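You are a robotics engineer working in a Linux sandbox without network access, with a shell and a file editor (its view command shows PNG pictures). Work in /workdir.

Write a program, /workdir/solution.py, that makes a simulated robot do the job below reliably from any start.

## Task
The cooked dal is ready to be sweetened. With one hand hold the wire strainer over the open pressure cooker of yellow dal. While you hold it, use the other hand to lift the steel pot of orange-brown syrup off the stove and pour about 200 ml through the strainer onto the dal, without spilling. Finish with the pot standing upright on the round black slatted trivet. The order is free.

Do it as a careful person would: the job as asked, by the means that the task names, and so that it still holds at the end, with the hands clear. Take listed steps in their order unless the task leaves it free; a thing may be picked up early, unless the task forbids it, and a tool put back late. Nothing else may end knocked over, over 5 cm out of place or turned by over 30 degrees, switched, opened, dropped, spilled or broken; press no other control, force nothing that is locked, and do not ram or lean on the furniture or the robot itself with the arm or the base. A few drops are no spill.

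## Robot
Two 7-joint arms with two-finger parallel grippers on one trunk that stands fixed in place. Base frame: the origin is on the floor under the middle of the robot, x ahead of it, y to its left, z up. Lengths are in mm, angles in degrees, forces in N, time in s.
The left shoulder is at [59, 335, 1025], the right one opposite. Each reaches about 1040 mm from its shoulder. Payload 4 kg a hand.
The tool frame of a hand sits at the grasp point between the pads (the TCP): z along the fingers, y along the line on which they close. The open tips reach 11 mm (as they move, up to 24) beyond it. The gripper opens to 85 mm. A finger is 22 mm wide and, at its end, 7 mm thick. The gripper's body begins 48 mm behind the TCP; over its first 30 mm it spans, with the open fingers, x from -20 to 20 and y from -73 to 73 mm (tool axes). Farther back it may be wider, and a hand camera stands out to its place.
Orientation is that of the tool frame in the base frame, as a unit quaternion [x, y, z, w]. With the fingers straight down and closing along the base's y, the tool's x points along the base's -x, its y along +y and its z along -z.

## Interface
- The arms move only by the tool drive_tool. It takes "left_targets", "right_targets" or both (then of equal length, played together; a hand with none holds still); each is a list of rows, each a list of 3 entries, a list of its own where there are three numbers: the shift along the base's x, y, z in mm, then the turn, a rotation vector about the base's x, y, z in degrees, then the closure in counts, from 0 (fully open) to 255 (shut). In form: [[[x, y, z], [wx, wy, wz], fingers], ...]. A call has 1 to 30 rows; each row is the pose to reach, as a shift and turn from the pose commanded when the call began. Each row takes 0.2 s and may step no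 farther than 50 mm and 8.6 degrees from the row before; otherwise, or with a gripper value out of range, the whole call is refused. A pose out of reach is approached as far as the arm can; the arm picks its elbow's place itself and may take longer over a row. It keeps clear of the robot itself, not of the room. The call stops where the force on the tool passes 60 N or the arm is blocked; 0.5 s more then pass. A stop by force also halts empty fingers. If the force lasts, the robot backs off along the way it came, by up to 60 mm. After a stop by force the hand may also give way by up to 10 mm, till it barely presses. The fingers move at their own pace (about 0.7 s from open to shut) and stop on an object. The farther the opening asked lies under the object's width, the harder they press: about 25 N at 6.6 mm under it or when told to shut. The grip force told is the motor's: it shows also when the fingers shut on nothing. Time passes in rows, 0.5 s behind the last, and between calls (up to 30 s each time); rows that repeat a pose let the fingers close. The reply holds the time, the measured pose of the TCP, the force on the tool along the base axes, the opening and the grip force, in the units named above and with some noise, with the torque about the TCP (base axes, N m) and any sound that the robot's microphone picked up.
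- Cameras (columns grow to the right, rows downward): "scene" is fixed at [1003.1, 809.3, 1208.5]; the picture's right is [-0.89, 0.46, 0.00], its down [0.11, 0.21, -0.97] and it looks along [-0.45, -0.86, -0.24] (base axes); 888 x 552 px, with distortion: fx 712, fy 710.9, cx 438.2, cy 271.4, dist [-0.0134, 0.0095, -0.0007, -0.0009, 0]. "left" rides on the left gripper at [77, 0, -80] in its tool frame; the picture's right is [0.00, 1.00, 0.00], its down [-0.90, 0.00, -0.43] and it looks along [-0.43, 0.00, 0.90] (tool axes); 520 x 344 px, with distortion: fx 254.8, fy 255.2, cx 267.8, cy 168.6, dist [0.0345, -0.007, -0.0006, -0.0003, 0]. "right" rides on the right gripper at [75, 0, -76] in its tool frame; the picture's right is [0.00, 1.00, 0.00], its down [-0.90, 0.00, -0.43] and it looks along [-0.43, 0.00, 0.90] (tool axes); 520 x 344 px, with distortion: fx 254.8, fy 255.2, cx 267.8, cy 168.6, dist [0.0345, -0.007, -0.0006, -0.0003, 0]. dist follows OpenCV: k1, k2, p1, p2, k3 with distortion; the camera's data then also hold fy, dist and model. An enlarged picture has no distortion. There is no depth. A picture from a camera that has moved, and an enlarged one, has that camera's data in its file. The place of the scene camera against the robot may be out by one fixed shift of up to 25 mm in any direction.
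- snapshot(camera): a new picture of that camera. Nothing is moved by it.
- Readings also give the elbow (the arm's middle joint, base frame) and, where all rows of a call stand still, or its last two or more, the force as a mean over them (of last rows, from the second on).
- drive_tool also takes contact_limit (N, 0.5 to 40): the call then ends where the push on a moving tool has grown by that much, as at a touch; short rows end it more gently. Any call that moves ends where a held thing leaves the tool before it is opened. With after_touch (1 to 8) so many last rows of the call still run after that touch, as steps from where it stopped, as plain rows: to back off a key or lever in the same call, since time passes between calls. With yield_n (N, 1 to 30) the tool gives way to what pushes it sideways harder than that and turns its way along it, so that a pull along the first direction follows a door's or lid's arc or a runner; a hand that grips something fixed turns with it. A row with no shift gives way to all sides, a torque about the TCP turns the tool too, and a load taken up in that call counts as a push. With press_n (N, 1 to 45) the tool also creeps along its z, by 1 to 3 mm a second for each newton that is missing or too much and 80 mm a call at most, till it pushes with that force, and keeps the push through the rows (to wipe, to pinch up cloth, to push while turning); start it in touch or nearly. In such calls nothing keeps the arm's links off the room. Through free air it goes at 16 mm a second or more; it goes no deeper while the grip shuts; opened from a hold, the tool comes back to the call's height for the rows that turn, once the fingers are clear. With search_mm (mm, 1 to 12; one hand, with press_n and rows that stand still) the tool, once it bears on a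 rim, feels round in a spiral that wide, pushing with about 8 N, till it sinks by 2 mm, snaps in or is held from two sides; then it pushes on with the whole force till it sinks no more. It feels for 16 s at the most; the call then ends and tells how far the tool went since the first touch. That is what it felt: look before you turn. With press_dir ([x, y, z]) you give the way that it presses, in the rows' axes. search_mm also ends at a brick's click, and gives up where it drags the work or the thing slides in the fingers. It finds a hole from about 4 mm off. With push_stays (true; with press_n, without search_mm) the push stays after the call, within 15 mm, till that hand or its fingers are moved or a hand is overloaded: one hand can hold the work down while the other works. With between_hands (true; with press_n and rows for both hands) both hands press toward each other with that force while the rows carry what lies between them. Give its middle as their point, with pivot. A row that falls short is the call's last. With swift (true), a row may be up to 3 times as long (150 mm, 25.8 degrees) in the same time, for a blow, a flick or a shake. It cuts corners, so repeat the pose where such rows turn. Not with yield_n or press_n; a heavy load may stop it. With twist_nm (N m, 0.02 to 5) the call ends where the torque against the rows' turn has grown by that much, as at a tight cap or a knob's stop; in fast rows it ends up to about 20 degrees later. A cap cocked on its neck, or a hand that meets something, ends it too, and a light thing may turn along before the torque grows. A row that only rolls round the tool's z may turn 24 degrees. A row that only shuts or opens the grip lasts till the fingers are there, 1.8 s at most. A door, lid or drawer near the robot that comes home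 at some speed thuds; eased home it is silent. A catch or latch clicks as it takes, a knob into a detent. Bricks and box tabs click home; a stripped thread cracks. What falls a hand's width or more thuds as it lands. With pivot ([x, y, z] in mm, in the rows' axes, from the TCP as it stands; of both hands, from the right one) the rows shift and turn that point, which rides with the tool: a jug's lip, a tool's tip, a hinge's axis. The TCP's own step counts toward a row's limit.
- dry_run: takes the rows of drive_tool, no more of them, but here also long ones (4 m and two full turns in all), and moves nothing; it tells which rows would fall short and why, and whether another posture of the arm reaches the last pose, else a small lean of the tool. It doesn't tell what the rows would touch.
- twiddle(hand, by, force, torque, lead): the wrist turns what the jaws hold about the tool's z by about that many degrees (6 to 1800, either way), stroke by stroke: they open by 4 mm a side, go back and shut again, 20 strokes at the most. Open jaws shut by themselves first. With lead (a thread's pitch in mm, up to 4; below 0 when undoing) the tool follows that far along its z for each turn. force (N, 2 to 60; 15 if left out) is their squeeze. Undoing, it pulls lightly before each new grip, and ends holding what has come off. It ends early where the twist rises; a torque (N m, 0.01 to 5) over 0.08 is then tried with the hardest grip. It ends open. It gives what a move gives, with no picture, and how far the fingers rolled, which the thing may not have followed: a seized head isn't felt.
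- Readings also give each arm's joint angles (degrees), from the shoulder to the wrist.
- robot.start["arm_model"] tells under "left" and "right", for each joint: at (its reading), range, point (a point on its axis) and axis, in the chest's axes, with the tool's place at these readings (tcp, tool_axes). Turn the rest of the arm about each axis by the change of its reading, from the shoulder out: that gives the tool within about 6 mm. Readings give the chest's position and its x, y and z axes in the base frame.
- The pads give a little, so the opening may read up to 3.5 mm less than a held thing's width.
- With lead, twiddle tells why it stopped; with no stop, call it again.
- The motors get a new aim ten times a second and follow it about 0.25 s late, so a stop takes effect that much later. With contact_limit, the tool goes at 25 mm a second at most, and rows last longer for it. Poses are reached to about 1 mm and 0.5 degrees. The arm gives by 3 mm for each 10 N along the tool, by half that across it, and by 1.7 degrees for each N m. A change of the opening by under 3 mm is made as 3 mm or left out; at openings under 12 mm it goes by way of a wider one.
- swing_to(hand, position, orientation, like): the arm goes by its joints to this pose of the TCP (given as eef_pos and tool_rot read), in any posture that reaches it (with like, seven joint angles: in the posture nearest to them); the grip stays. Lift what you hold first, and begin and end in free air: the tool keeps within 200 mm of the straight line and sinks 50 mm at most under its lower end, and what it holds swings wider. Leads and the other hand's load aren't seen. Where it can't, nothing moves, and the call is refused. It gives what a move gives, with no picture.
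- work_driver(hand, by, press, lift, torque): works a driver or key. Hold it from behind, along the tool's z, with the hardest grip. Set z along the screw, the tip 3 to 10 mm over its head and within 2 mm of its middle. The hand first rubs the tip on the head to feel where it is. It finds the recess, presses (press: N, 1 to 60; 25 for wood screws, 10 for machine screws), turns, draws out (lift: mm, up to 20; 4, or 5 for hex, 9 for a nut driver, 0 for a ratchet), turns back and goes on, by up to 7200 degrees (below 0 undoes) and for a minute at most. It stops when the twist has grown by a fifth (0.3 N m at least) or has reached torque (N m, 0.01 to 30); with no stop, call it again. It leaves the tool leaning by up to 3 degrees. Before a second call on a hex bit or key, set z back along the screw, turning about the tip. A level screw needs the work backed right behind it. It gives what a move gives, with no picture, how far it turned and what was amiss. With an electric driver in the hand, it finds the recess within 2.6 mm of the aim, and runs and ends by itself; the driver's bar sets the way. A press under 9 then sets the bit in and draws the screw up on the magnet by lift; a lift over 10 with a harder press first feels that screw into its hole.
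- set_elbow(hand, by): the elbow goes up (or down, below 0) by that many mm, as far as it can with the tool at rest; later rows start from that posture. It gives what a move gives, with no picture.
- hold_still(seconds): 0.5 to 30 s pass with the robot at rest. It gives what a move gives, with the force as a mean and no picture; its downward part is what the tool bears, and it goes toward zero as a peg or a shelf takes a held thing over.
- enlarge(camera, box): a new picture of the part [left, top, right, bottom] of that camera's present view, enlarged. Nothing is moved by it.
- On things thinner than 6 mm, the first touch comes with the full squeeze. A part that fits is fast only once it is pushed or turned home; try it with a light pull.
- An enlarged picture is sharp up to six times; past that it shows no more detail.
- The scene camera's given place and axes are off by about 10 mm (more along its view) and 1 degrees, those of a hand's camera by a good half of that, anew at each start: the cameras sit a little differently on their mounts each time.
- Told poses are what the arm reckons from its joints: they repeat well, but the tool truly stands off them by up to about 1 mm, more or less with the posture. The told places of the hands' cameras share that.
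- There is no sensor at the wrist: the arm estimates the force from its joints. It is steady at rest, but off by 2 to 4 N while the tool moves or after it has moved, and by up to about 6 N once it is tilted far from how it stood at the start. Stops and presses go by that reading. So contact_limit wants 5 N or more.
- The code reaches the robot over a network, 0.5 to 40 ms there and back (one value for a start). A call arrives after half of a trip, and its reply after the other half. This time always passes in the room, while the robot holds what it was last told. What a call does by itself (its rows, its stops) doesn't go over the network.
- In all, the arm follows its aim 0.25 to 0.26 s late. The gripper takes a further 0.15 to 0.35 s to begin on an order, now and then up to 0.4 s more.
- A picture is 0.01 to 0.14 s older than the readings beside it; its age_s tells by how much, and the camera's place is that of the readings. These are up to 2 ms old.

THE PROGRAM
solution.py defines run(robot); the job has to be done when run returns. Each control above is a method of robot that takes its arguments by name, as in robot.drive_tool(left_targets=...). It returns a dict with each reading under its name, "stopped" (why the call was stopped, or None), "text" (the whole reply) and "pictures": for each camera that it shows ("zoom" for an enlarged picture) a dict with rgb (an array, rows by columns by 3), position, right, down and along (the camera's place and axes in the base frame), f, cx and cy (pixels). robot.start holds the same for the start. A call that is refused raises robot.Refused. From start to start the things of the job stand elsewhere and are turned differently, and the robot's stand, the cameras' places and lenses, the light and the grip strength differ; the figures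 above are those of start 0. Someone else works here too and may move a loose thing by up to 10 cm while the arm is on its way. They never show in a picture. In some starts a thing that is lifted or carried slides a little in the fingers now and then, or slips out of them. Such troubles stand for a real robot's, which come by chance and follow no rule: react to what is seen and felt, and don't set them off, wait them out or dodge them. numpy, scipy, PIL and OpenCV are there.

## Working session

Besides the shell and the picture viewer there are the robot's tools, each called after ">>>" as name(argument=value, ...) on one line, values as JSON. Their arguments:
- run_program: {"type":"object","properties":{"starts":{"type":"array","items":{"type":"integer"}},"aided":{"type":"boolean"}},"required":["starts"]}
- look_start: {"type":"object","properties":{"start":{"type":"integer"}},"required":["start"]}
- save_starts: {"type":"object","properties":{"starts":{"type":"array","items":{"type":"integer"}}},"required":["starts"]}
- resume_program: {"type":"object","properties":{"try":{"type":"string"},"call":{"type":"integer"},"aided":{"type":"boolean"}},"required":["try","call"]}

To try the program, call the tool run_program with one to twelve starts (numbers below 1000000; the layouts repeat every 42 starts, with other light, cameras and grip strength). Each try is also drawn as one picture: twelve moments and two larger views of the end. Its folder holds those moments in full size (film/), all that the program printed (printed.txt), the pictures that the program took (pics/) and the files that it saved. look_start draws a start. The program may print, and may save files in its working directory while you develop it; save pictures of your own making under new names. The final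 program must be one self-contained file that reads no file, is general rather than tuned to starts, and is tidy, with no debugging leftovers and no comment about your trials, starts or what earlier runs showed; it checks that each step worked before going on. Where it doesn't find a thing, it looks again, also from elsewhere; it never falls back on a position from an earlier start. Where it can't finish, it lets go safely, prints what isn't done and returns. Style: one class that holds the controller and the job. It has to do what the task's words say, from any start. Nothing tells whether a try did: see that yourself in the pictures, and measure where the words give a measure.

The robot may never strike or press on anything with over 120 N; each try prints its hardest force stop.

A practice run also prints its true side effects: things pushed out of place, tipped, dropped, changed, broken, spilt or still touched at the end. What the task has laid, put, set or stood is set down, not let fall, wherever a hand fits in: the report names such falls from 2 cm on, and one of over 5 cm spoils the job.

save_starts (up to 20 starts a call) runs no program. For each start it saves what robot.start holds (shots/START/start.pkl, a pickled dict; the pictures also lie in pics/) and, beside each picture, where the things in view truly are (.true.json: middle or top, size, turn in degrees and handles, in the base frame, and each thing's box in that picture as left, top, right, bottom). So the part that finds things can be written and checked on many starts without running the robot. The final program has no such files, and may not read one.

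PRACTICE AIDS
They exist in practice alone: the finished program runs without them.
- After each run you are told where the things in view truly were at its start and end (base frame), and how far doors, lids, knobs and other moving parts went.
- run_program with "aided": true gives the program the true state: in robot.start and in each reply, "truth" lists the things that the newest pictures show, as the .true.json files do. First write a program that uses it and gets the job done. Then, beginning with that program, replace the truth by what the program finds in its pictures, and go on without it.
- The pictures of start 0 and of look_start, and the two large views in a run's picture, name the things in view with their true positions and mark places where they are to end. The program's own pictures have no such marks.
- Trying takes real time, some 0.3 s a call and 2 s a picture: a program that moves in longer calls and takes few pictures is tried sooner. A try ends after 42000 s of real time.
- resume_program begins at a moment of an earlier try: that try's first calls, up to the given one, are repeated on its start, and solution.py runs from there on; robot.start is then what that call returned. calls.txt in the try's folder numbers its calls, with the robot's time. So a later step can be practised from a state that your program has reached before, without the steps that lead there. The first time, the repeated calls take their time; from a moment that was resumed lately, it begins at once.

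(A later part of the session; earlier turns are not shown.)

```bash
cd /workdir && cat dev/head.py
```

```text
"""Strains about 200 ml of syrup from the pot onto the dal and leaves the pot on the trivet.

The left hand holds the strainer. The right hand clamps the pot between base and rim and tilts it
as far as its shape says for the amount. Back on the burner, the syrup's level tells how much was
poured; the pot is then taken by its rim, which leaves its base free, and stood on the trivet.
Things are found by fitting their outlines to the pictures of the hand cameras.
Lengths are in mm and angles in degrees; poses are 4 x 4 matrices in the base frame.
"""
from itertools import product
from types import SimpleNamespace

import cv2
import numpy as np
from numpy.linalg import inv, norm
from scipy.ndimage import gaussian_filter1d, map_coordinates, maximum_filter
from scipy.optimize import brentq
from scipy.spatial.transform import Rotation

WANTED_ML, SHORT_ML = 200.0, 35.0
CLINGING_ML = 20.0  # what the thick syrup still has above the edge when the pot is tilted back
RUN_OFF_S, DRIP_S = 2.5, 2.0
POURS, TROUBLES = 3, 8
USUAL_WORKTOP = 800.0

POT_RADIUS, POT_HEIGHT, POT_BORE, POT_FLOOR = 90.0, 74.0, 70.7, -72.5
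POT_WALL = ((-64.0, -14.0), (69.2, 72.0))  # two heights and the wall's outer radii there
POT_HEEL = (65.8, -72.0)  # radius and height of the base's rounded edge
POT_WEIR = (72.0, -3.0)  # radius and height of the edge that the syrup has to pass
COOKER_RADIUS, COOKER_HEIGHT = 124.0, 116.0
COOKER_HANDLES = ((-152, -28, -50), (278, 28, -8))
STRAINER_RADIUS, STRAINER_HEIGHT = 56.7, 49.0
STRAINER_DIP = 14.0  # it rests either level or with its handle down by this much
TRIVET_RADIUS, TRIVET_HEIGHT = 76.5, 15.0
STOVE_BOX = np.array([[-150.0, -700.0, -300.0], [300.0, 116.0, -115.0]])  # from the rim of the pot on it

# Shift and turn of one row, and the number of rows over which a move gathers and loses speed.
BRISK, CARRY, GENTLE, CREEP = (46.0, 8.0, 2), (26.0, 4.0, 4), (10.0, 2.0, 2), (2.5, 0.6, 1)
LIFTING, TIPPING, POURING = (5.0, 1.0, 2), (14.0, 3.0, 2), (5.0, 0.9, 1)
OPEN, SHUT = 0, 255
OTHER = {"left": "right", "right": "left"}
STAND_OFF, POT_LIFT = 65.0, 48.0
RIM_SLANTS = ((67, 25, 47), (66, 30, 46), (65, 35, 45), (63, 35, 44), (62, 38, 44), (60, 40, 43))  # firmest first

# For measuring a thing: the radius that is enlarged, and the side, dip, distance, roll and pan of each view.
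SIGHTS = {
    "pot": (125, [(-25, 48, 290, 60, -12), (25, 45, 290, 60, 12), (0, 58, 280, -10, 0), (-10, 45, 290, -80, 0)]),
    "strainer": (190, [(0, 85, 300, -10, 0), (60, 62, 300, 20, 0), (-60, 62, 300, -20, 0), (0, 80, 320, 100, 0)]),
}

# Spheres (x, y, z, radius) that cover a hand in its tool frame.
HAND = np.array([
    [0, 0, 0, 20], [0, 30, -50, 30], [0, -30, -50, 30], [0, 0, -90, 42], [0, 0, -135, 44], [0, 0, -180, 48],
    [0, 0, -240, 48], [0, 0, -310, 55], [80, 0, -88, 32], [-45, 0, -110, 26], [55, 22, -178, 32], [55, -22, -178, 32]],
    dtype=float)
KNUCKLES = np.array([[0, 54, -62, 22], [0, -54, -62, 22]], dtype=float)  # they stand out when it is wide open
UP = np.array([0.0, 0.0, 1.0])


# Geometry

def unit(v):
    return v / norm(v, axis=-1, keepdims=True)


def toward(azimuth):
    a = np.radians(azimuth)
    return np.array([np.cos(a), np.sin(a), 0.0])


def bearing(v):
    return np.degrees(np.arctan2(v[1], v[0]))


def wrap(angle):
    return (angle + 180.0) % 360.0 - 180.0


def angle_between(a, b):
    return np.degrees(np.arctan2(norm(np.cross(a, b)), np.dot(a, b)))


def rigid(position, rotation):
    pose = np.eye(4)
    pose[:3, :3], pose[:3, 3] = rotation, position
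    return pose


def frame(position=(0, 0, 0), yaw=0.0, pitch=0.0, roll=0.0):
    """A pose whose x axis heads along yaw and dips by pitch."""
    return rigid(position, Rotation.from_euler("ZYX", [yaw, pitch, roll], degrees=True).as_matrix())


def rotation(vector):
    return Rotation.from_rotvec(vector, degrees=True).as_matrix()


def turn_between(a, b):
    """The rotation vector, in base axes, that takes pose a to pose b."""
    return Rotation.from_matrix(b[:3, :3] @ a[:3, :3].T).as_rotvec(degrees=True)


def swing(a, b):
    """The shortest rotation that takes direction a to direction b."""
    axis = np.cross(a, b)
    return rotation(axis / max(norm(axis), 1e-9) * angle_between(a, b))


def nudge(step):
    return rigid(step[:3], rotation(step[3:]))


def shifted(pose, by):
    return rigid(pose[:3, 3] + by, pose[:3, :3])


def backed(pose, by):
    return shifted(pose, -by * pose[:3, 2])


def apply(pose, points):
    return np.asarray(points, float) @ pose[:3, :3].T + pose[:3, 3]


def distance(a, b):
    return norm(a[:3, 3] - b[:3, 3])


def tilt_of(pose):
    return angle_between(pose[:3, 2], UP)


def without_roll(pose):
    return frame(pose[:3, 3], bearing(pose[:3, 0]), angle_between(pose[:3, 0], UP) - 90)


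def camera_bearing(tool):
    """The side on which the hand's camera would be if the fingers were swung to point down."""
    return bearing(swing(tool[:3, 2], -UP) @ tool[:3, 0])


def box_gap(points, low, high):
    return norm(np.maximum(np.maximum(low - points, points - high), 0), axis=1)


def drum_gap(points, top, radius):
    beside = np.maximum(norm(points[:, :2] - top[:2], axis=1) - radius, 0)
    return np.hypot(beside, np.maximum(points[:, 2] - top[2], 0))


def spheres_gap(a, b):
    return np.min(norm(a[:, None, :3] - b[None, :, :3], axis=2) - a[:, None, 3] - b[None, :, 3])


def placed(pose, spheres):
    return np.column_stack([apply(pose, spheres[:, :3]), spheres[:, 3]])


def paced(path, pace):
    """One pose a row along a closely spaced path, starting and ending softly."""
    shift, turn, ramp = pace
    steps = [max(distance(a, b) / shift, norm(turn_between(a, b)) / turn, 1e-6) for a, b in zip(path, path[1:])]
    done = np.r_[0, np.cumsum(steps)]
    count = int(np.ceil(done[-1])) + ramp - 1
    speeds = np.minimum(np.minimum(np.arange(1, count + 1), np.arange(count, 0, -1)), ramp)
    rows = []
    for index in np.interp(np.cumsum(speeds) / speeds.sum() * done[-1], done, np.arange(len(path))):
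        i = min(int(index), len(path) - 2)
        a, b, part = path[i], path[i + 1], index - i
        rows.append(rigid(a[:3, 3] + part * (b - a)[:3, 3], rotation(part * turn_between(a, b)) @ a[:3, :3]))
    return rows


# Grips: the tool in a thing's frame, the thing's width there, and the closures for coming near it and onto it.
# The pot's x axis points from the grip to the pouring lip.

def clamp_grip():
    """The hand level, one finger under the pot's base and one across its flange."""
    tool = frame((-60.2, 0, -37.5), pitch=2.0) @ frame(yaw=90, roll=90)
    return SimpleNamespace(tool=tool, width=72.0, ajar=OPEN, near=36)


def rim_grip(steep, lean, depth):
    """The fingers slantwise across the pot's flange and wall, which wedges it against drooping.

    Their lean along the rim brings the wrist nearer to the robot.
    """
    slant = frame(pitch=steep)
    inward, across, along = slant[:3, 0], slant[:3, 2], np.array([0.0, -1.0, 0.0])
    cos, sin = np.cos(np.radians(lean)), np.sin(np.radians(lean))
    z, x = cos * inward + sin * along, cos * along - sin * inward
    width = 18.5 * across[0] - 4.0 * across[2] + 1.5
    tip = np.array([-POT_RADIUS, 0.0, -1.0]) + depth * inward + (27.0 * sin - 11.0 * cos) * along
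    tool = rigid(tip - 24.0 * z + 11.0 * x + across * width / 2, np.column_stack([x, np.cross(z, x), z]))
    return SimpleNamespace(tool=tool, width=16.0, ajar=90, near=185)


def strainer_grip(lean):
    """The fingers on the plate at the handle's root, the camera over the handle."""
    tool = backed(frame((78.0, 0, 0), pitch=lean, roll=180.0), 6.0)
    return SimpleNamespace(tool=tool, width=13.0, ajar=90, near=185)


# Pouring

def pouring_pose(ring, heading, tilt):
    """The pot with its lip just short of the ring's middle and its base a little above the ring."""
    a = np.radians(tilt)
    height = 16.0 + max(20.0 - tilt, 0.0) + POT_HEIGHT * np.cos(a) - 22.0 * np.sin(a)
    return frame(ring - 12.0 * toward(heading) + height * UP, heading, tilt) @ frame((-POT_RADIUS, 0, 0))


def volume_under(level, tilt):
    """The syrup (ml) in a tilted pot whose axis meets the surface at the given height."""
    x = np.linspace(-POT_BORE, POT_BORE, 201)
    depth = np.maximum(level - POT_FLOOR + x * np.tan(np.radians(tilt)), 0)
    return np.sum(2 * np.sqrt(np.maximum(POT_BORE ** 2 - x ** 2, 0)) * depth) * (x[1] - x[0]) / 1000


def volume_at_tilt(tilt):
    """The most that the pot can hold at a tilt."""
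    return volume_under(POT_WEIR[1] - POT_WEIR[0] * np.tan(np.radians(tilt)), tilt)


def tilt_for_volume(volume):
    return brentq(lambda tilt: volume_at_tilt(tilt) - np.clip(volume, 40, volume_at_tilt(1)), 0, 85)


# Outlines: rows of an edge point and the direction from its bright to its dark side

def arc(radius, start=0.0, end=360.0, height=0.0, outward=1.0, spacing=5.0):
    count = max(2, int(np.radians(end - start) * radius / spacing))
    out = np.array([toward(start + (end - start) * (i + 0.5) / count) for i in range(count)])
    return np.hstack([radius * out + height * UP, outward * out])


def bar(start, end, half_width, height=0.0, spacing=5.0):
    start, end = np.array([*start, height]), np.array([*end, height])
    count = max(2, int(norm(end - start) / spacing))
    middle = start + np.outer((np.arange(count) + 0.5) / count, end - start)
    side = np.tile(np.cross(UP, unit(end - start)), (count, 1))
    return np.vstack([np.hstack([middle + half_width * s, s]) for s in (side, -side)])


def wires(*corners):
    """A bent wire and its mirror image."""
    return np.vstack([bar((a[0], s * a[1]), (b[0], s * b[1]), 1.75, -1.0)
                      for a, b in zip(corners, corners[1:]) for s in (1, -1)])


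def slat(offset):
    half = np.sqrt(TRIVET_RADIUS ** 2 - offset ** 2) - 16
    return bar((-half, offset), (half, offset), 4.0, spacing=9.0)


# A thing's frame lies in the middle of its round top, with x along its handle or slats.
HANDLE = wires((103, 5.7), (131, 13.5), (185, 14.7), (194, 5))
THINGS = {
    "pot": SimpleNamespace(
        height=220.0, hue=(15, 40), turns=0, rim=arc(POT_RADIUS + 0.7, height=-0.5, spacing=3.0),
        detail=arc(73.2, height=-5.0, outward=-1.0)),
    "cooker": SimpleNamespace(
        height=COOKER_HEIGHT, hue=(40, 70), turns=360, rim=arc(102.8, height=-2.0, outward=-1.0),
        detail=np.vstack([arc(122.3, a - 10, a + 10) for a in range(30, 360, 60)]
                         + [arc(115.0, a - 13, a + 13, -1.0) for a in range(60, 360, 60)]
                         + [arc(124.0, -7, 7, -5.0, spacing=2.0), bar((150, 0), (255, 0), 14.0, -14.0)])),
    "strainer": SimpleNamespace(
        height=STRAINER_HEIGHT, hue=None, turns=360, rim=arc(STRAINER_RADIUS, 10, 350, -0.5),
        detail=np.vstack([bar((60, 0), (87, 0), 6.5), HANDLE, wires((-60, 11.5), (-77, 9.7))])),
    "trivet": SimpleNamespace(
        height=TRIVET_HEIGHT, hue=None, turns=180, rim=arc(TRIVET_RADIUS + 0.4),
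        detail=np.vstack([slat(18.5 * k) for k in range(-3, 4)])),
}
BODIES = {
    "pot": np.array([[0, 0, -37, 80]] + [[*70 * toward(a)[:2], -8, 22] for a in range(0, 360, 30)], dtype=float),
    "strainer": np.array([[0, 0, -10, 58], [-65, 0, 0, 16], [130, 0, 0, 18], [180, 0, 0, 18]], dtype=float),
}


def outline_of(name):
    thing = THINGS[name]
    return np.vstack([thing.rim, thing.detail]) if thing.turns else thing.rim


def side_outline(eye):
    """The pot's silhouette for an eye beside it; an upward direction marks an upright edge."""
    facing, wall = bearing(eye), []
    for height, side in product(np.arange(-14.0, -64.0, -2.0), (1, -1)):
        radius = np.interp(height, *POT_WALL)
        azimuth = facing + side * np.degrees(np.arccos(radius / norm(eye[:2])))
        wall.append([*(radius * toward(azimuth) + height * UP), *UP])
    return np.vstack([wall, arc(POT_RADIUS, facing - 80, facing + 80, -0.8),
                      arc(POT_HEEL[0], facing - 45, facing + 45, POT_HEEL[1], spacing=3.0)])


# Pictures

def make_view(picture, tool):
    """A picture with what the fits need; steel stands out best from food and worktop in blue."""
    rgb = np.asarray(picture["rgb"])
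    grey = rgb[..., 2].astype(np.float32)
    return SimpleNamespace(
        tool=tool, rgb=rgb, grey=grey, slope=np.gradient(cv2.GaussianBlur(grey, (0, 0), 1.0))[::-1],
        focal=np.array([picture["f"], picture.get("fy", picture["f"])]),
        centre=np.array([picture["cx"], picture["cy"]]), dist=np.array(picture.get("dist", np.zeros(5))))


def project(view, camera, points):
    """Pixel positions of points; those far off the camera's axis land outside the picture."""
    local = (points - camera[:3, 3]) @ camera[:3, :3]
    flat = np.clip(local[..., :2] / np.maximum(local[..., 2:], 1.0), -1.5, 1.5)
    x, y = flat[..., 0], flat[..., 1]
    k1, k2, p1, p2, k3 = view.dist
    r2 = x * x + y * y
    gain = 1 + r2 * (k1 + r2 * (k2 + r2 * k3))
    x, y = x * gain + 2 * p1 * x * y + p2 * (r2 + 2 * x * x), y * gain + p1 * (r2 + 2 * y * y) + 2 * p2 * x * y
    return np.stack([x, y], axis=-1) * view.focal + view.centre


def in_picture(view, pixels):
    return ((pixels >= 3) & (pixels < np.array(view.grey.shape[::-1]) - 4)).all(axis=-1)


def sample(image, pixels):
    return map_coordinates(image, [pixels[..., 1], pixels[..., 0]], order=1, mode="nearest")


def projected_edges(view, camera, pose, outline):
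    """Where an outline lies in a picture, its bright-to-dark directions there, and the pixels per mm."""
    points, normals = apply(pose, outline[:, :3]), outline[:, 3:] @ pose[:3, :3].T
    pixels = project(view, camera, points)
    along = project(view, camera, points + np.cross(pose[:3, 2], normals) + outline[:, 5:] * normals) - pixels
    across = np.column_stack([along[:, 1], -along[:, 0]]) + 1e-9
    side = np.sum(across * (project(view, camera, points + normals) - pixels), axis=1)
    zoom = view.focal[0] / np.median(norm(points - camera[:3, 3], axis=1))
    return pixels, unit(across) * np.where(side < 0, -1, 1)[:, None], zoom


def snap_to_edges(view, camera, pose, outline, reach, signed):
    """Finds the strongest edge within reach of each point of an outline."""
    pixels, normals, zoom = projected_edges(view, camera, pose, outline)
    reach = max(2.0, reach * zoom)
    steps = np.arange(-reach, reach + 0.1, 0.2)
    profile = sample(view.grey, pixels[:, None] + steps[:, None] * normals[:, None])
    slope = -gaussian_filter1d(profile, 4.0, order=1, mode="nearest") / 0.2
    slope = slope if signed else np.abs(slope)
    peaks = np.where(slope == maximum_filter(slope, (1, 5)), slope, 0)
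    best = np.argmax(peaks * (1 - 0.3 * (steps / reach) ** 2), axis=1)
    strength = peaks[np.arange(len(best)), best]
    shown = in_picture(view, pixels)
    good = shown & (strength > 2.5) & (np.abs(steps[best]) < reach - 0.5)
    return SimpleNamespace(good=good, shown=shown.sum(), at=(pixels + steps[best, None] * normals)[good], zoom=zoom,
                           normals=normals[good], weights=strength[good] / (strength[good] + 8.0))


def fit(views, mount, pose, outline, spread, mount_spread=(), reaches=(6, 3, 2), signed=True):
    """Moves a thing's pose, and the camera's mount if it has a spread, till the outline lies on edges.

    A spread tells by how much each of three shifts and three turns may be off. An outline that is
    not signed may be dark on either side.
    Returns the pose, the mount and the least share of the outline that any view shows on an edge.
    """
    spreads = np.r_[spread, mount_spread]

    def moved(terms):
        step = terms * spreads
        return pose @ nudge(step[:6]), mount @ nudge(step[6:]) if len(mount_spread) else mount

    def misses(terms):
        thing, on_tool = moved(terms)
        points = apply(thing, outline[:, :3])
        return [np.sum((project(view, view.tool @ on_tool, points[e.good]) - e.at) * e.normals, axis=1) / e.zoom
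                for view, e in zip(views, edges)]

    terms = np.zeros(len(spreads))
    for reach in reaches:
        thing, on_tool = moved(terms)
        edges = [snap_to_edges(view, view.tool @ on_tool, thing, outline, reach, signed) for view in views]
        weights = np.concatenate([e.weights for e in edges]) * 20 / len(outline)
        for _ in range(4):
            miss = np.concatenate(misses(terms))
            slopes = np.array([(np.concatenate(misses(terms + 1e-3 * d)) - miss) / 1e-3 for d in np.eye(len(terms))])
            trusted = slopes * weights / (1 + (miss / (0.3 * reach)) ** 2)
            terms -= np.linalg.solve(trusted @ slopes.T + np.eye(len(terms)), trusted @ miss + terms)
    share = min(np.sum(np.abs(m) < 1.5) / max(e.shown, len(outline) / 4) for m, e in zip(misses(terms), edges))
    return (*moved(terms), share)


def refit(view, mount, name, pose, outline, spread, reaches, pivot=(0, 0, 0)):
    """Fits a thing's pose, turning it about a pivot; returns it with a grade up to 1.

    A pot that is seen from the side is fitted by its silhouette, which chance edges match more often.
    """
    eye = apply(inv(pose), (view.tool @ mount)[:3, 3])
    beside = name == "pot" and eye[2] < 0
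    outline = (side_outline(eye) if beside else outline) - (*pivot, 0, 0, 0)
    pose, _, share = fit([view], mount, pose @ frame(pivot), outline, spread, reaches=reaches, signed=not beside)
    return pose @ inv(frame(pivot)), 2.5 * share - 1.5 if beside else share


def round_things(view, camera, rim, around, half):
    """Likely middles of level rims within half of a place and near its height, best first."""
    cell, sizes = 2.5, np.arange(0.84, 1.17, 0.02)
    ticks = np.arange(-half - 130, half + 130.1, cell)
    grid = around + np.stack(np.meshgrid(ticks, ticks, [0.0], indexing="ij"), axis=-1)[:, :, 0]
    pixels = project(view, camera, grid)
    blur = max(0.5, 0.4 * cell * view.focal[0] / norm(around - camera[:3, 3]))
    top_view = cv2.GaussianBlur(sample(cv2.GaussianBlur(view.grey, (0, 0), blur), pixels), (0, 0), 0.8)
    slope = -np.stack(np.gradient(top_view)) * in_picture(view, pixels)
    field = (slope / (norm(slope, axis=0) + 4.0)).astype(np.float32)
    scores = []
    for size in sizes:
        cells = np.rint(rim[:, :2] * size / cell).astype(int)
        edge = np.abs(cells).max()
        kernel = np.zeros((2 * edge + 1, 2 * edge + 1, 2), np.float32)
        np.add.at(kernel, tuple((cells + edge).T), rim[:, 3:5] / len(rim))
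        scores.append(sum(cv2.filter2D(field[k], -1, kernel[..., k], borderType=cv2.BORDER_CONSTANT) for k in (0, 1)))
    best = np.max(scores, axis=0) * (np.abs(grid - around).max(axis=-1) <= half)
    size = sizes[np.argmax(scores, axis=0)]
    peaks = sorted(map(tuple, np.argwhere((best == maximum_filter(best, 15)) & (best > 0.2))), key=lambda p: -best[p])
    return [camera[:3, 3] + (grid[p] - camera[:3, 3]) / size[p] for p in peaks[:6]]


def agreement(view, camera, pose, outline):
    """How well a picture shows an outline, from -1 to 1; parts out of view count as nothing."""
    pixels, normals, _ = projected_edges(view, camera, pose, outline)
    slope = np.column_stack([sample(s, pixels) for s in view.slope])
    return np.mean(-np.sum(slope * normals, axis=1) / (norm(slope, axis=1) + 2.0) * in_picture(view, pixels))


def share_of_hue(view, camera, pose, hue):
    """The share of a vessel's mouth that shows a strong colour within the given hues."""
    pixels = project(view, camera, apply(pose, np.vstack([arc(r)[:, :3] for r in (15, 35, 55)])))
    colour = np.column_stack([sample(view.rgb[..., k].astype(np.float32), pixels) for k in range(3)])
    h, s, _ = cv2.cvtColor(colour[None] / 255, cv2.COLOR_RGB2HSV)[0].T
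    return np.mean((h > hue[0]) & (h < hue[1]) & (s > 0.3) & in_picture(view, pixels))


def detect(view, mount, name, around, half):
    """The pose of a thing that stands within half of a place, or None. A wide search goes by colour too."""
    thing, camera, best, best_score = THINGS[name], view.tool @ mount, None, 0.4
    for place in round_things(view, camera, thing.rim, around, half):
        level = fit([view], mount, frame(place), thing.rim, (10, 10, 20, 0, 0, 0), reaches=(4,))[0]
        if half > 200 and thing.hue and share_of_hue(view, camera, level, thing.hue) < 0.5:
            continue
        for dip in (0.0, STRAINER_DIP) if name == "strainer" else (0.0,):
            pose = level
            if thing.turns:
                turned = [level @ frame(yaw=yaw, pitch=dip) for yaw in np.arange(0, thing.turns, 2.0)]
                pose = max(turned, key=lambda p: agreement(view, camera, p, thing.detail))
                pose = fit([view], mount, pose, outline_of(name), (10, 10, 20, 0, 0, 5), reaches=(4, 3, 2))[0]
            score = min(agreement(view, camera, pose, part) for part in (thing.rim, thing.detail))
            if score > best_score:
                best, best_score = pose, score
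    return best


def syrup_level(views, mount, pots):
    """The height in the pot's frame at which the surface, seen on the far wall, meets its axis; or None."""
    levels, steps = np.arange(-12.0, -95.0, -0.2), []
    for view, pot in zip(views, pots):
        camera = view.tool @ mount
        away = bearing(-apply(inv(pot), camera[:3, 3]))
        wall = arc(POT_BORE, away - 85, away + 85, spacing=0.7)[:, :3]
        wall[:, 2] = -(wall @ pot[2, :3]) / pot[2, 2]
        lines = wall + levels[:, None, None] * UP
        pixels = project(view, camera, apply(pot, lines))
        shade = sample(np.log(view.rgb[..., :2].astype(np.float32).sum(axis=-1) + 10), pixels)
        slope = -gaussian_filter1d(shade, 3, axis=0, order=1, mode="nearest") / 0.2
        on_wall = (lines[..., 2] > POT_FLOOR + 2) & (lines[..., 2] < -10)
        steps.append(np.mean(slope * on_wall * in_picture(view, pixels), axis=1))
    step = np.mean(steps, axis=0)
    return levels[np.argmax(step)] if step.max() > 0.012 else None
```

```bash
cd /workdir && sed -n 1,400p dev/job.py
```

```text
class Job:
    """Drives the robot through the job. A step that goes wrong raises RuntimeError."""

    def __init__(self, robot):
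        self.robot, self.readings = robot, robot.start
        self.closure = {"left": OPEN, "right": OPEN}
        self.arm, self.mount = {}, {}
        for hand in self.closure:
            model, camera = robot.start["arm_model"][hand], robot.start["pictures"][hand]
            joints = np.array(model["point"])
            self.arm[hand] = SimpleNamespace(
                shoulder=joints[1] + robot.start["chest position"], upper=norm(joints[3] - joints[1]),
                fore=norm(joints[5] - joints[3]), hand=norm(model["tcp"] - joints[5]),
                sense=-np.sign(np.dot(model["axis"][6], model["tool_axes"][2])))
            axes = np.column_stack([camera["right"], camera["down"], camera["along"]])
            self.mount[hand] = inv(self.tool(hand)) @ rigid(camera["position"], axes)
        self.hand_of = {"strainer": "left", "trivet": "left", "pot": "right", "cooker": "right"}
        self.worktop = USUAL_WORKTOP
        self.place = {}  # where each thing was last seen standing
        self.held = {}  # the pose in its tool's frame of each thing in a hand
        self.grip = {}  # how each thing was last taken
        self.disturbed = set()  # things that have to be found anew before they are taken
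        self.strainer_home = self.burner = self.plan = None
        self.full_ml = self.left_ml = 0.0
        self.pours = 0
        self.gauged = self.strainer_at_home = True
        self.pot_on_trivet = False

    # The arms

    def tool(self, hand):
        return rigid(self.readings[f"{hand}_eef_pos"], Rotation.from_quat(self.readings[f"{hand}_tool_rot"]).as_matrix())

    def has_pot(self, hand):
        return "pot" in self.held and self.hand_of["pot"] == hand

    def pot_is_clamped(self):
        return "pot" in self.held and self.grip["pot"].ajar == OPEN

    def outreach(self, hand, tool):
        """The way from the shoulder to the wrist."""
        return backed(tool, self.arm[hand].hand)[:3, 3] - self.arm[hand].shoulder

    def elbow(self, hand, tool):
        """The highest place that the elbow can have."""
        arm, out = self.arm[hand], self.outreach(hand, tool)
        along = np.clip((arm.upper ** 2 - arm.fore ** 2 + out @ out) / (2 * norm(out)), -arm.upper, arm.upper)
        upward = unit(np.cross(np.cross(out, UP), out))
        return arm.shoulder + along * unit(out) + np.sqrt(arm.upper ** 2 - along ** 2) * upward

    def forearm(self, hand, tool):
        return self.arm[hand].shoulder + self.outreach(hand, tool) - self.elbow(hand, tool)

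    def twist(self, hand, tool):
        """Roughly the last joint's angle for a hand that points downward."""
        return wrap(camera_bearing(tool) - bearing(self.outreach(hand, tool)))

    def ease(self, hand, tool, downward=True):
        """How far a pose is from the arm's limits and from a straight wrist, roughly in mm."""
        out, bend = self.outreach(hand, tool), angle_between(self.forearm(hand, tool), tool[:3, 2])
        twist = abs(self.twist(hand, tool)) if downward else 0.0
        return min(715 - norm(out), norm(out[:2]) - 260, 3 * (bend - 12), 3 * (112 - bend), 3 * (160 - twist))

    def within_reach(self, hand, tool, near=300.0, far=690.0):
        """The pose shifted level, if need be, so that the wrist is neither too near nor too far."""
        out = self.outreach(hand, tool)
        flat = out * (1, 1, 0)
        wanted = np.clip(norm(flat), near, np.sqrt(max(far ** 2 - out[2] ** 2, near ** 2)))
        return shifted(tool, unit(flat) * wanted - flat)

    def unbent(self, hand, tool):
        """The pose with the fingers swung toward the forearm's line if the wrist would bend too far."""
        forearm = self.forearm(hand, tool)
        excess = max(angle_between(forearm, tool[:3, 2]) - 110, 0)
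        return rigid(tool[:3, 3], rotation(excess * unit(np.cross(tool[:3, 2], forearm) + 1e-9)) @ tool[:3, :3])

    def limb(self, hand, tool):
        """Spheres that cover a hand and its forearm."""
        elbow, forearm = self.elbow(hand, tool), self.forearm(hand, tool)
        return np.vstack([placed(tool, HAND), *([*(elbow + t * forearm), 55] for t in (0, 0.25, 0.5, 0.75))])

    def cooker_gap(self, spheres):
        points, cooker = spheres[:, :3], self.place["cooker"]
        gaps = [drum_gap(points, cooker[:3, 3], COOKER_RADIUS), box_gap(apply(inv(cooker), points), *COOKER_HANDLES)]
        return np.min(np.min(gaps, axis=0) - spheres[:, 3])

    def room_gap(self, spheres):
        """The least gap between spheres and the cooker, the stove or the worktop."""
        gaps = np.minimum(spheres[:, 2] - self.worktop, box_gap(spheres[:, :3], *(self.burner + STOVE_BOX)))
        return min(np.min(gaps - spheres[:, 3]), self.cooker_gap(spheres))

    def path_to(self, hand, goal):
        """Closely spaced poses to the goal; the hand turns the way round that its last joint allows."""
        start = self.tool(hand)
        ends = [self.outreach(hand, pose) for pose in (start, goal)]
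        yaw = wrap(camera_bearing(goal) - camera_bearing(start))
        twist = self.arm[hand].sense * self.readings[f"{hand}_joint angles"][6]
        twist += yaw - wrap(bearing(ends[1]) - bearing(ends[0]))
        if abs(twist) > 190 and not self.has_pot(hand):
            yaw -= 360 * np.sign(twist)
        rest = turn_between(start, frame(yaw=-yaw) @ goal)
        near, far = min(280, *(norm(out[:2]) for out in ends)), max(690, *(norm(out) for out in ends))
        return [self.within_reach(hand, rigid(start[:3, 3] + t * (goal - start)[:3, 3],
                                              rotation(t * yaw * UP) @ rotation(t * rest) @ start[:3, :3]), near, far)
                for t in np.linspace(0, 1, 41)]

    def drive(self, hand, poses, touch=None):
        """Plays poses, one a row. Tells whether it was ended by the touch (N) that was asked for."""
        base = self.tool(hand)
        limit = {"contact_limit": touch} if touch else {}
        for first in range(0, len(poses), 30):
            rows = [[(pose - base)[:3, 3].tolist(), turn_between(base, pose).tolist(), self.closure[hand]]
                    for pose in poses[first:first + 30]]
            self.readings = self.robot.drive_tool(**{f"{hand}_targets": rows}, **limit)
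            self.check_loads()
            if self.readings["stopped"]:
                if touch:
                    return True
                raise RuntimeError(f"the {hand} arm was {self.readings['stopped']}")
            base = poses[first + len(rows) - 1]
        return False

    def raise_elbow(self, hand):
        """Keeps the arm in the posture that the planning reckons with."""
        sag = self.elbow(hand, self.tool(hand))[2] - self.readings[f"{hand}_elbow"][2]
        if sag > 25:
            self.readings = self.robot.set_elbow(hand=hand, by=float(sag))

    def move(self, hand, goal, pace=BRISK, slack=5.0):
        for _ in range(3):
            self.drive(hand, paced(self.path_to(hand, goal), pace))
            if distance(self.tool(hand), goal) < slack and norm(turn_between(self.tool(hand), goal)) < 0.4 * slack:
                return
        raise RuntimeError(f"the {hand} arm cannot get to {np.round(goal[:3, 3])}")

    def pass_by(self, hand, goal, pace=BRISK):
        """Moves to a way point, or as near to it as the arm can come."""
        if self.has_pot(hand):
            self.move(hand, self.within_reach(hand, goal, 240.0, 712.0), pace, 8.0)
            return
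        try:
            self.move(hand, self.within_reach(hand, self.unbent(hand, goal), 200.0, 712.0), pace, 30.0)
        finally:
            self.raise_elbow(hand)

    def lift_to(self, hand, height, pace=BRISK):
        lift = height - self.tool(hand)[2, 3]
        if lift > 5:
            self.pass_by(hand, shifted(self.tool(hand), lift * UP), pace)

    def feel_toward(self, hand, goal, pace, force, slack):
        """Moves till the goal or a touch, twice if the touch comes early; tells whether it got near."""
        for _ in range(2):
            self.drive(hand, paced(self.path_to(hand, goal), pace), touch=force)
            if distance(self.tool(hand), goal) < slack:
                return True
        return False

    def set_fingers(self, hand, *closures):
        self.closure[hand] = closures[-1]
        rows = [[[0, 0, 0], [0, 0, 0], closure] for closure in closures]
        self.readings = self.robot.drive_tool(**{f"{hand}_targets": rows})

    def wait(self, seconds):
        self.readings = self.robot.hold_still(seconds=seconds)
        self.check_loads()

    def opening(self, name):
        return self.readings[f"{self.hand_of[name]}_gripper_width"]

    def check_loads(self):
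        for name in list(self.held):
            if self.opening(name) < 6.0:
                self.place[name] = self.pose_of(name)
                del self.held[name]
                raise RuntimeError(f"the {name} slipped out of the fingers")

    def rise(self, hand):
        """Takes an empty hand straight up, over everything on the worktop; opens it and points it down."""
        self.lift_to(hand, self.worktop + 290)
        if self.closure[hand] != OPEN:
            self.set_fingers(hand, OPEN)
        tool = self.tool(hand)
        if tilt_of(tool) < 105:
            self.pass_by(hand, frame(tool[:3, 3] - 60 * tool[:3, 2] + 60 * UP, camera_bearing(tool), roll=180))

    def stand_back(self, hand):
        """Takes a hand, with what it holds, out of the other's way."""
        if self.has_pot(hand):
            aside = self.plan.staging if self.pot_is_clamped() else frame(self.burner, self.heading_of("pot"))
            self.carry_over("pot", aside, self.burner[2] + POT_LIFT)
        elif hand == "left" and "strainer" in self.held:
            self.carry_over("strainer", self.strainer_home, self.place["cooker"][2, 3] + 85)
        else:
            self.rise(hand)
            shoulder = self.arm[hand].shoulder
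            side = np.sign(shoulder[1])
            twist = np.clip(self.twist(hand, self.tool(hand)), -90, 90)
            place = shoulder * (1, 1, 0) + 400 * toward(15 * side) + (self.worktop + 330) * UP
            self.travel(hand, frame(place, 15 * side + twist, roll=180))

    def travel(self, hand, goal, pace=BRISK):
        """Moves to a way point unless the hand is there already."""
        if distance(self.tool(hand), goal) > 6 or norm(turn_between(self.tool(hand), goal)) > 2:
            self.pass_by(hand, goal, pace)

    def carry_over(self, name, pose, height):
        """Lifts a thing to a height and carries it level to above a pose."""
        hand, above = self.hand_of[name], self.tool_for(name, shifted(pose, (height - pose[2, 3]) * UP))
        self.lift_to(hand, above[2, 3], CARRY)
        self.travel(hand, above, CARRY)

    # Looking

    def look(self, hand, at=None, radius=None):
        """A picture from a hand; with a place and a radius, an enlarged one of that part."""
        if at is None:
            return make_view(self.robot.snapshot(camera=hand)["pictures"][hand], self.tool(hand))
        whole = make_view(self.robot.start["pictures"][hand], self.tool(hand))
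        camera, size = whole.tool @ self.mount[hand], np.array(whole.grey.shape[::-1])
        pixels = project(whole, camera, at + arc(radius)[:, :3])
        half = size * min(np.max(np.ptp(pixels, axis=0) / size), 1.0) / 2
        middle = np.clip((pixels.min(axis=0) + pixels.max(axis=0)) / 2, half, size - half)
        box = [int(value) for value in (*(middle - half), *(middle + half))]
        return make_view(self.robot.enlarge(camera=hand, box=box)["pictures"]["zoom"], whole.tool)

    def vantage(self, hand, target, side, dip, away, roll, pan=0.0):
        """A tool pose from which the camera has the target in view, above the fingers."""
        sight = frame(target, bearing(target - self.arm[hand].shoulder) + side, dip, roll) @ frame((-away, 0, 0))
        on_sight = frame(yaw=pan, pitch=10) @ frame(yaw=-90, roll=-90) @ inv(self.mount[hand])
        for _ in range(5):
            tool = sight @ on_sight
            position = sight[:3, 3] + (self.within_reach(hand, tool, near=330.0) - tool)[:3, 3]
            sight = rigid(position, swing(sight[:3, 0], target - position) @ sight[:3, :3])
        return self.within_reach(hand, sight @ on_sight, near=330.0)

    def search(self, hand, *names):
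        """Looks over the worktop from one place after another till the things are found."""
        side, missing = np.sign(self.arm[hand].shoulder[1]), set(names)
        lookouts = [(560, 230, 0), (880, 0, 180), (540, 0, 0), (540, 450, 0), (520, -200, 0), (800, 300, 100)]
        if hand == "left":
            lookouts.append(lookouts.pop(1))
        self.rise(hand)
        for x, y, height in lookouts:
            target = np.array([x, side * y, self.worktop + height])
            self.pass_by(hand, self.vantage(hand, target, 0, 50 if height else 80, 520 - height, 0))
            view = self.look(hand)
            for name in sorted(missing):
                around = target * (1, 1, 0) + (self.worktop + THINGS[name].height) * UP
                pose = detect(view, self.mount[hand], name, around, 420)
                if pose is not None:
                    self.place[name] = pose
                    missing.remove(name)
            if not missing:
                return
        raise RuntimeError(f"cannot find the {' or the '.join(sorted(missing))}")

    def middle_of(self, name):
        return apply(self.place[name], (58 if name in ("strainer", "cooker") else 0, 0, 0))

    def find(self, name):
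        """Takes a close look at a thing where it was last seen, and searches for it if it is gone."""
        hand = self.hand_of[name]
        self.rise(hand)
        for _ in range(2):
            around = self.middle_of(name)
            on_stove = name == "pot" and around[0] > self.burner[0] + STOVE_BOX[0, 0]
            around[2] = self.worktop + (POT_HEIGHT if name == "pot" and not on_stove else THINGS[name].height)
            self.pass_by(hand, self.vantage(hand, around, 0, 55 if on_stove else 80, 370, 0))
            pose = detect(self.look(hand), self.mount[hand], name, around, 200)
            if pose is not None:
                self.place[name] = pose
                return
            self.search(hand, name)
        raise RuntimeError(f"cannot get a good look at the {name}")

    def stands_still(self, view, hand, name, least=0.5):
        """Whether a thing is where it was last seen; if so, its place is refined."""
        rocking = 5 if tilt_of(self.place[name]) > 5 else 0
        spread = (6, 6, 1, rocking, 0, 2 if THINGS[name].turns else 0)
        pose, grade = refit(view, self.mount[hand], name, self.place[name], outline_of(name), spread, (9, 5, 3, 2))
        if grade < least or distance(pose, self.place[name]) > 9:
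            return False
        self.place[name] = without_roll(pose)
        return True

    def calibrate(self, name):
        """Fits a camera's mount and a thing's pose to views from several sides, and returns the views."""
        hand, seen = self.hand_of[name], []
        radius, sights = SIGHTS[name]
        for sight in sights:
            self.pass_by(hand, self.vantage(hand, self.middle_of(name), *sight))
            view = self.look(hand, self.middle_of(name), radius)
            pose = detect(view, self.mount[hand], name, self.place[name][:3, 3], 60)
            if pose is not None:
                seen.append((view, pose))
        if len(seen) >= 3:
            views, poses = zip(*sorted(seen, key=lambda pair: tilt_of(pair[1])))
            start = rigid(np.mean(poses, axis=0)[:3, 3], poses[len(poses) // 2][:3, :3])
            spread = (20, 20, 20, 0.3, 0.3 + tilt_of(poses[-1]) / 2, 5 if THINGS[name].turns else 0)
            pose, mount, share = fit(views, self.mount[hand], start, outline_of(name), spread,
                                     mount_spread=(4, 4, 10, 0.6, 0.6, 0.6), reaches=(22, 12, 6, 3, 2, 2))
            if share > 0.6:
                self.place[name], self.mount[hand] = pose, mount
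                self.disturbed.discard(name)
                return views
        self.disturbed.add(name)
        raise RuntimeError(f"cannot measure where the {name} is")

    def gauge(self):
        """Measures where the pot stands and how much syrup it holds."""
        views, mount = self.calibrate("pot"), self.mount[self.hand_of["pot"]]
        pots = [fit([view], mount, self.place["pot"], outline_of("pot"), (3, 3, 3, 0, 0, 0))[0] for view in views]
        level = syrup_level(views, mount, pots)
        if level is None:
            raise RuntimeError("cannot see the syrup's level")
        self.left_ml, self.gauged = volume_under(level, 0.0), True

    def pose_of(self, name):
        return self.tool(self.hand_of[name]) @ self.held[name]

    def heading_of(self, name):
        return bearing(self.pose_of(name)[:3, 0])

    def tool_for(self, name, pose):
        return pose @ inv(self.held[name])

    def check_seat(self, name):
        """Measures how a thing sits in the fingers now, and returns the picture."""
        hand, pivot = self.hand_of[name], self.grip[name].tool[:3, 3]
        view, outline = self.look(hand), HANDLE if name == "strainer" else outline_of(name)
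        spread = (1.5, 0.7, 1, 1.5, 10, 1) if name == "strainer" else (6, 6, 6, 5, 5, 0)
        best_grade, best = 0.4, None
        for dip in (0, 4, -4, 8, -8, 12, -12, 16, -16, 21, -21):
            guess = self.pose_of(name) @ frame(pivot, pitch=dip) @ inv(frame(pivot))
            pose, grade = refit(view, self.mount[hand], name, guess, outline, spread, (7, 3, 2), pivot)
            if grade > best_grade + 0.05:
                best_grade, best = grade, pose
            if grade > 0.82:
                break
        if best is None:
            raise RuntimeError(f"cannot see how the {name} sits in the fingers")
        self.held[name] = inv(view.tool) @ best
        return view

    def slippage(self, name):
        """How far a thing has slid and by how much it has tipped since it was taken."""
        taken = self.grip[name].tool
        return distance(inv(self.held[name]), taken), angle_between(taken[2, :3], self.held[name][:3, 2])

    # Planning

    def ring_place(self, offset):
        """A place for the strainer's ring over the cooker's mouth, off its middle toward the left arm."""
        cooker = self.place["cooker"][:3, 3]
        return cooker + offset * toward(bearing(self.arm["left"].shoulder - cooker)) + 27 * UP

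    def plan_pour(self):
        """Where to hold the strainer and from which side to pour, with both arms at ease and apart."""
        grip, options = clamp_grip().tool, []
        steepest = tilt_for_volume(self.full_ml - WANTED_ML - CLINGING_ML)
        for offset, heading in product((0, 15, 30), range(10, 101, 10)):
            ring = self.ring_place(offset)
            staging = frame((*(ring - (POT_RADIUS + 85) * toward(heading))[:2], self.burner[2] + POT_LIFT), heading)
            pots = [staging, pouring_pose(ring, heading, 0), pouring_pose(ring, heading, steepest)]
            right_ease = min(self.ease("right", pot @ grip, downward=False) for pot in pots)
            right = np.vstack([[*self.limb("right", pot @ grip), *placed(pot, BODIES["pot"])] for pot in pots[1:]])
            for handle in range(max(heading - 40, 40), min(heading + 80, 130) + 1, 10):
                left = self.tool_for("strainer", frame(ring, handle))
                margin = min(right_ease, self.ease("left", left), spheres_gap(self.limb("left", left), right))
                score = min(margin, 25) + 0.1 * margin - 0.2 * offset - 0.05 * abs(heading - handle)
                options.append((score, SimpleNamespace(ring=ring, handle=handle, heading=heading, staging=staging)))
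        self.plan = max(options, key=lambda option: option[0])[1]

    def strainer_over_cooker(self, lift=0.0):
        return self.tool_for("strainer", frame(self.plan.ring + lift * UP, self.plan.handle))

    def make_way(self, *tools):
        """Holds the strainer as near over the cooker as the way of the right arm and the pot allows."""
        pot = placed(inv(clamp_grip().tool), BODIES["pot"])
        stops = [np.vstack([self.limb("right", tool), placed(tool, pot)]) for tool in tools]
        way = np.vstack([a + t * (b - a) for a, b in zip(stops, stops[1:]) for t in np.linspace(0, 1, 8)])
        for aside in range(0, 701, 20):
            goal = self.within_reach("left", shifted(self.strainer_over_cooker(50), (0, aside, 0)), 280.0, 705.0)
            strainer = placed(goal @ self.held["strainer"], BODIES["strainer"])
            if spheres_gap(self.limb("left", goal), way) > 70 and spheres_gap(strainer, way) > 35:
                break
        self.lift_to("left", goal[2, 3], CARRY)
        self.travel("left", goal, CARRY)

    def clamp_for_pot(self):
        """The clamp that comes from the front, between the burner's prongs and clear of the cooker."""
        grip = clamp_grip()

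        def margin(tool):
            return min(self.cooker_gap(placed(backed(tool, STAND_OFF), np.vstack([HAND, KNUCKLES]))), 20)

        tools = [frame(self.place["pot"][:3, 3], heading) @ grip.tool for heading in (6, 0, -6, 12, -12)]
        return max(tools, key=margin), grip
```

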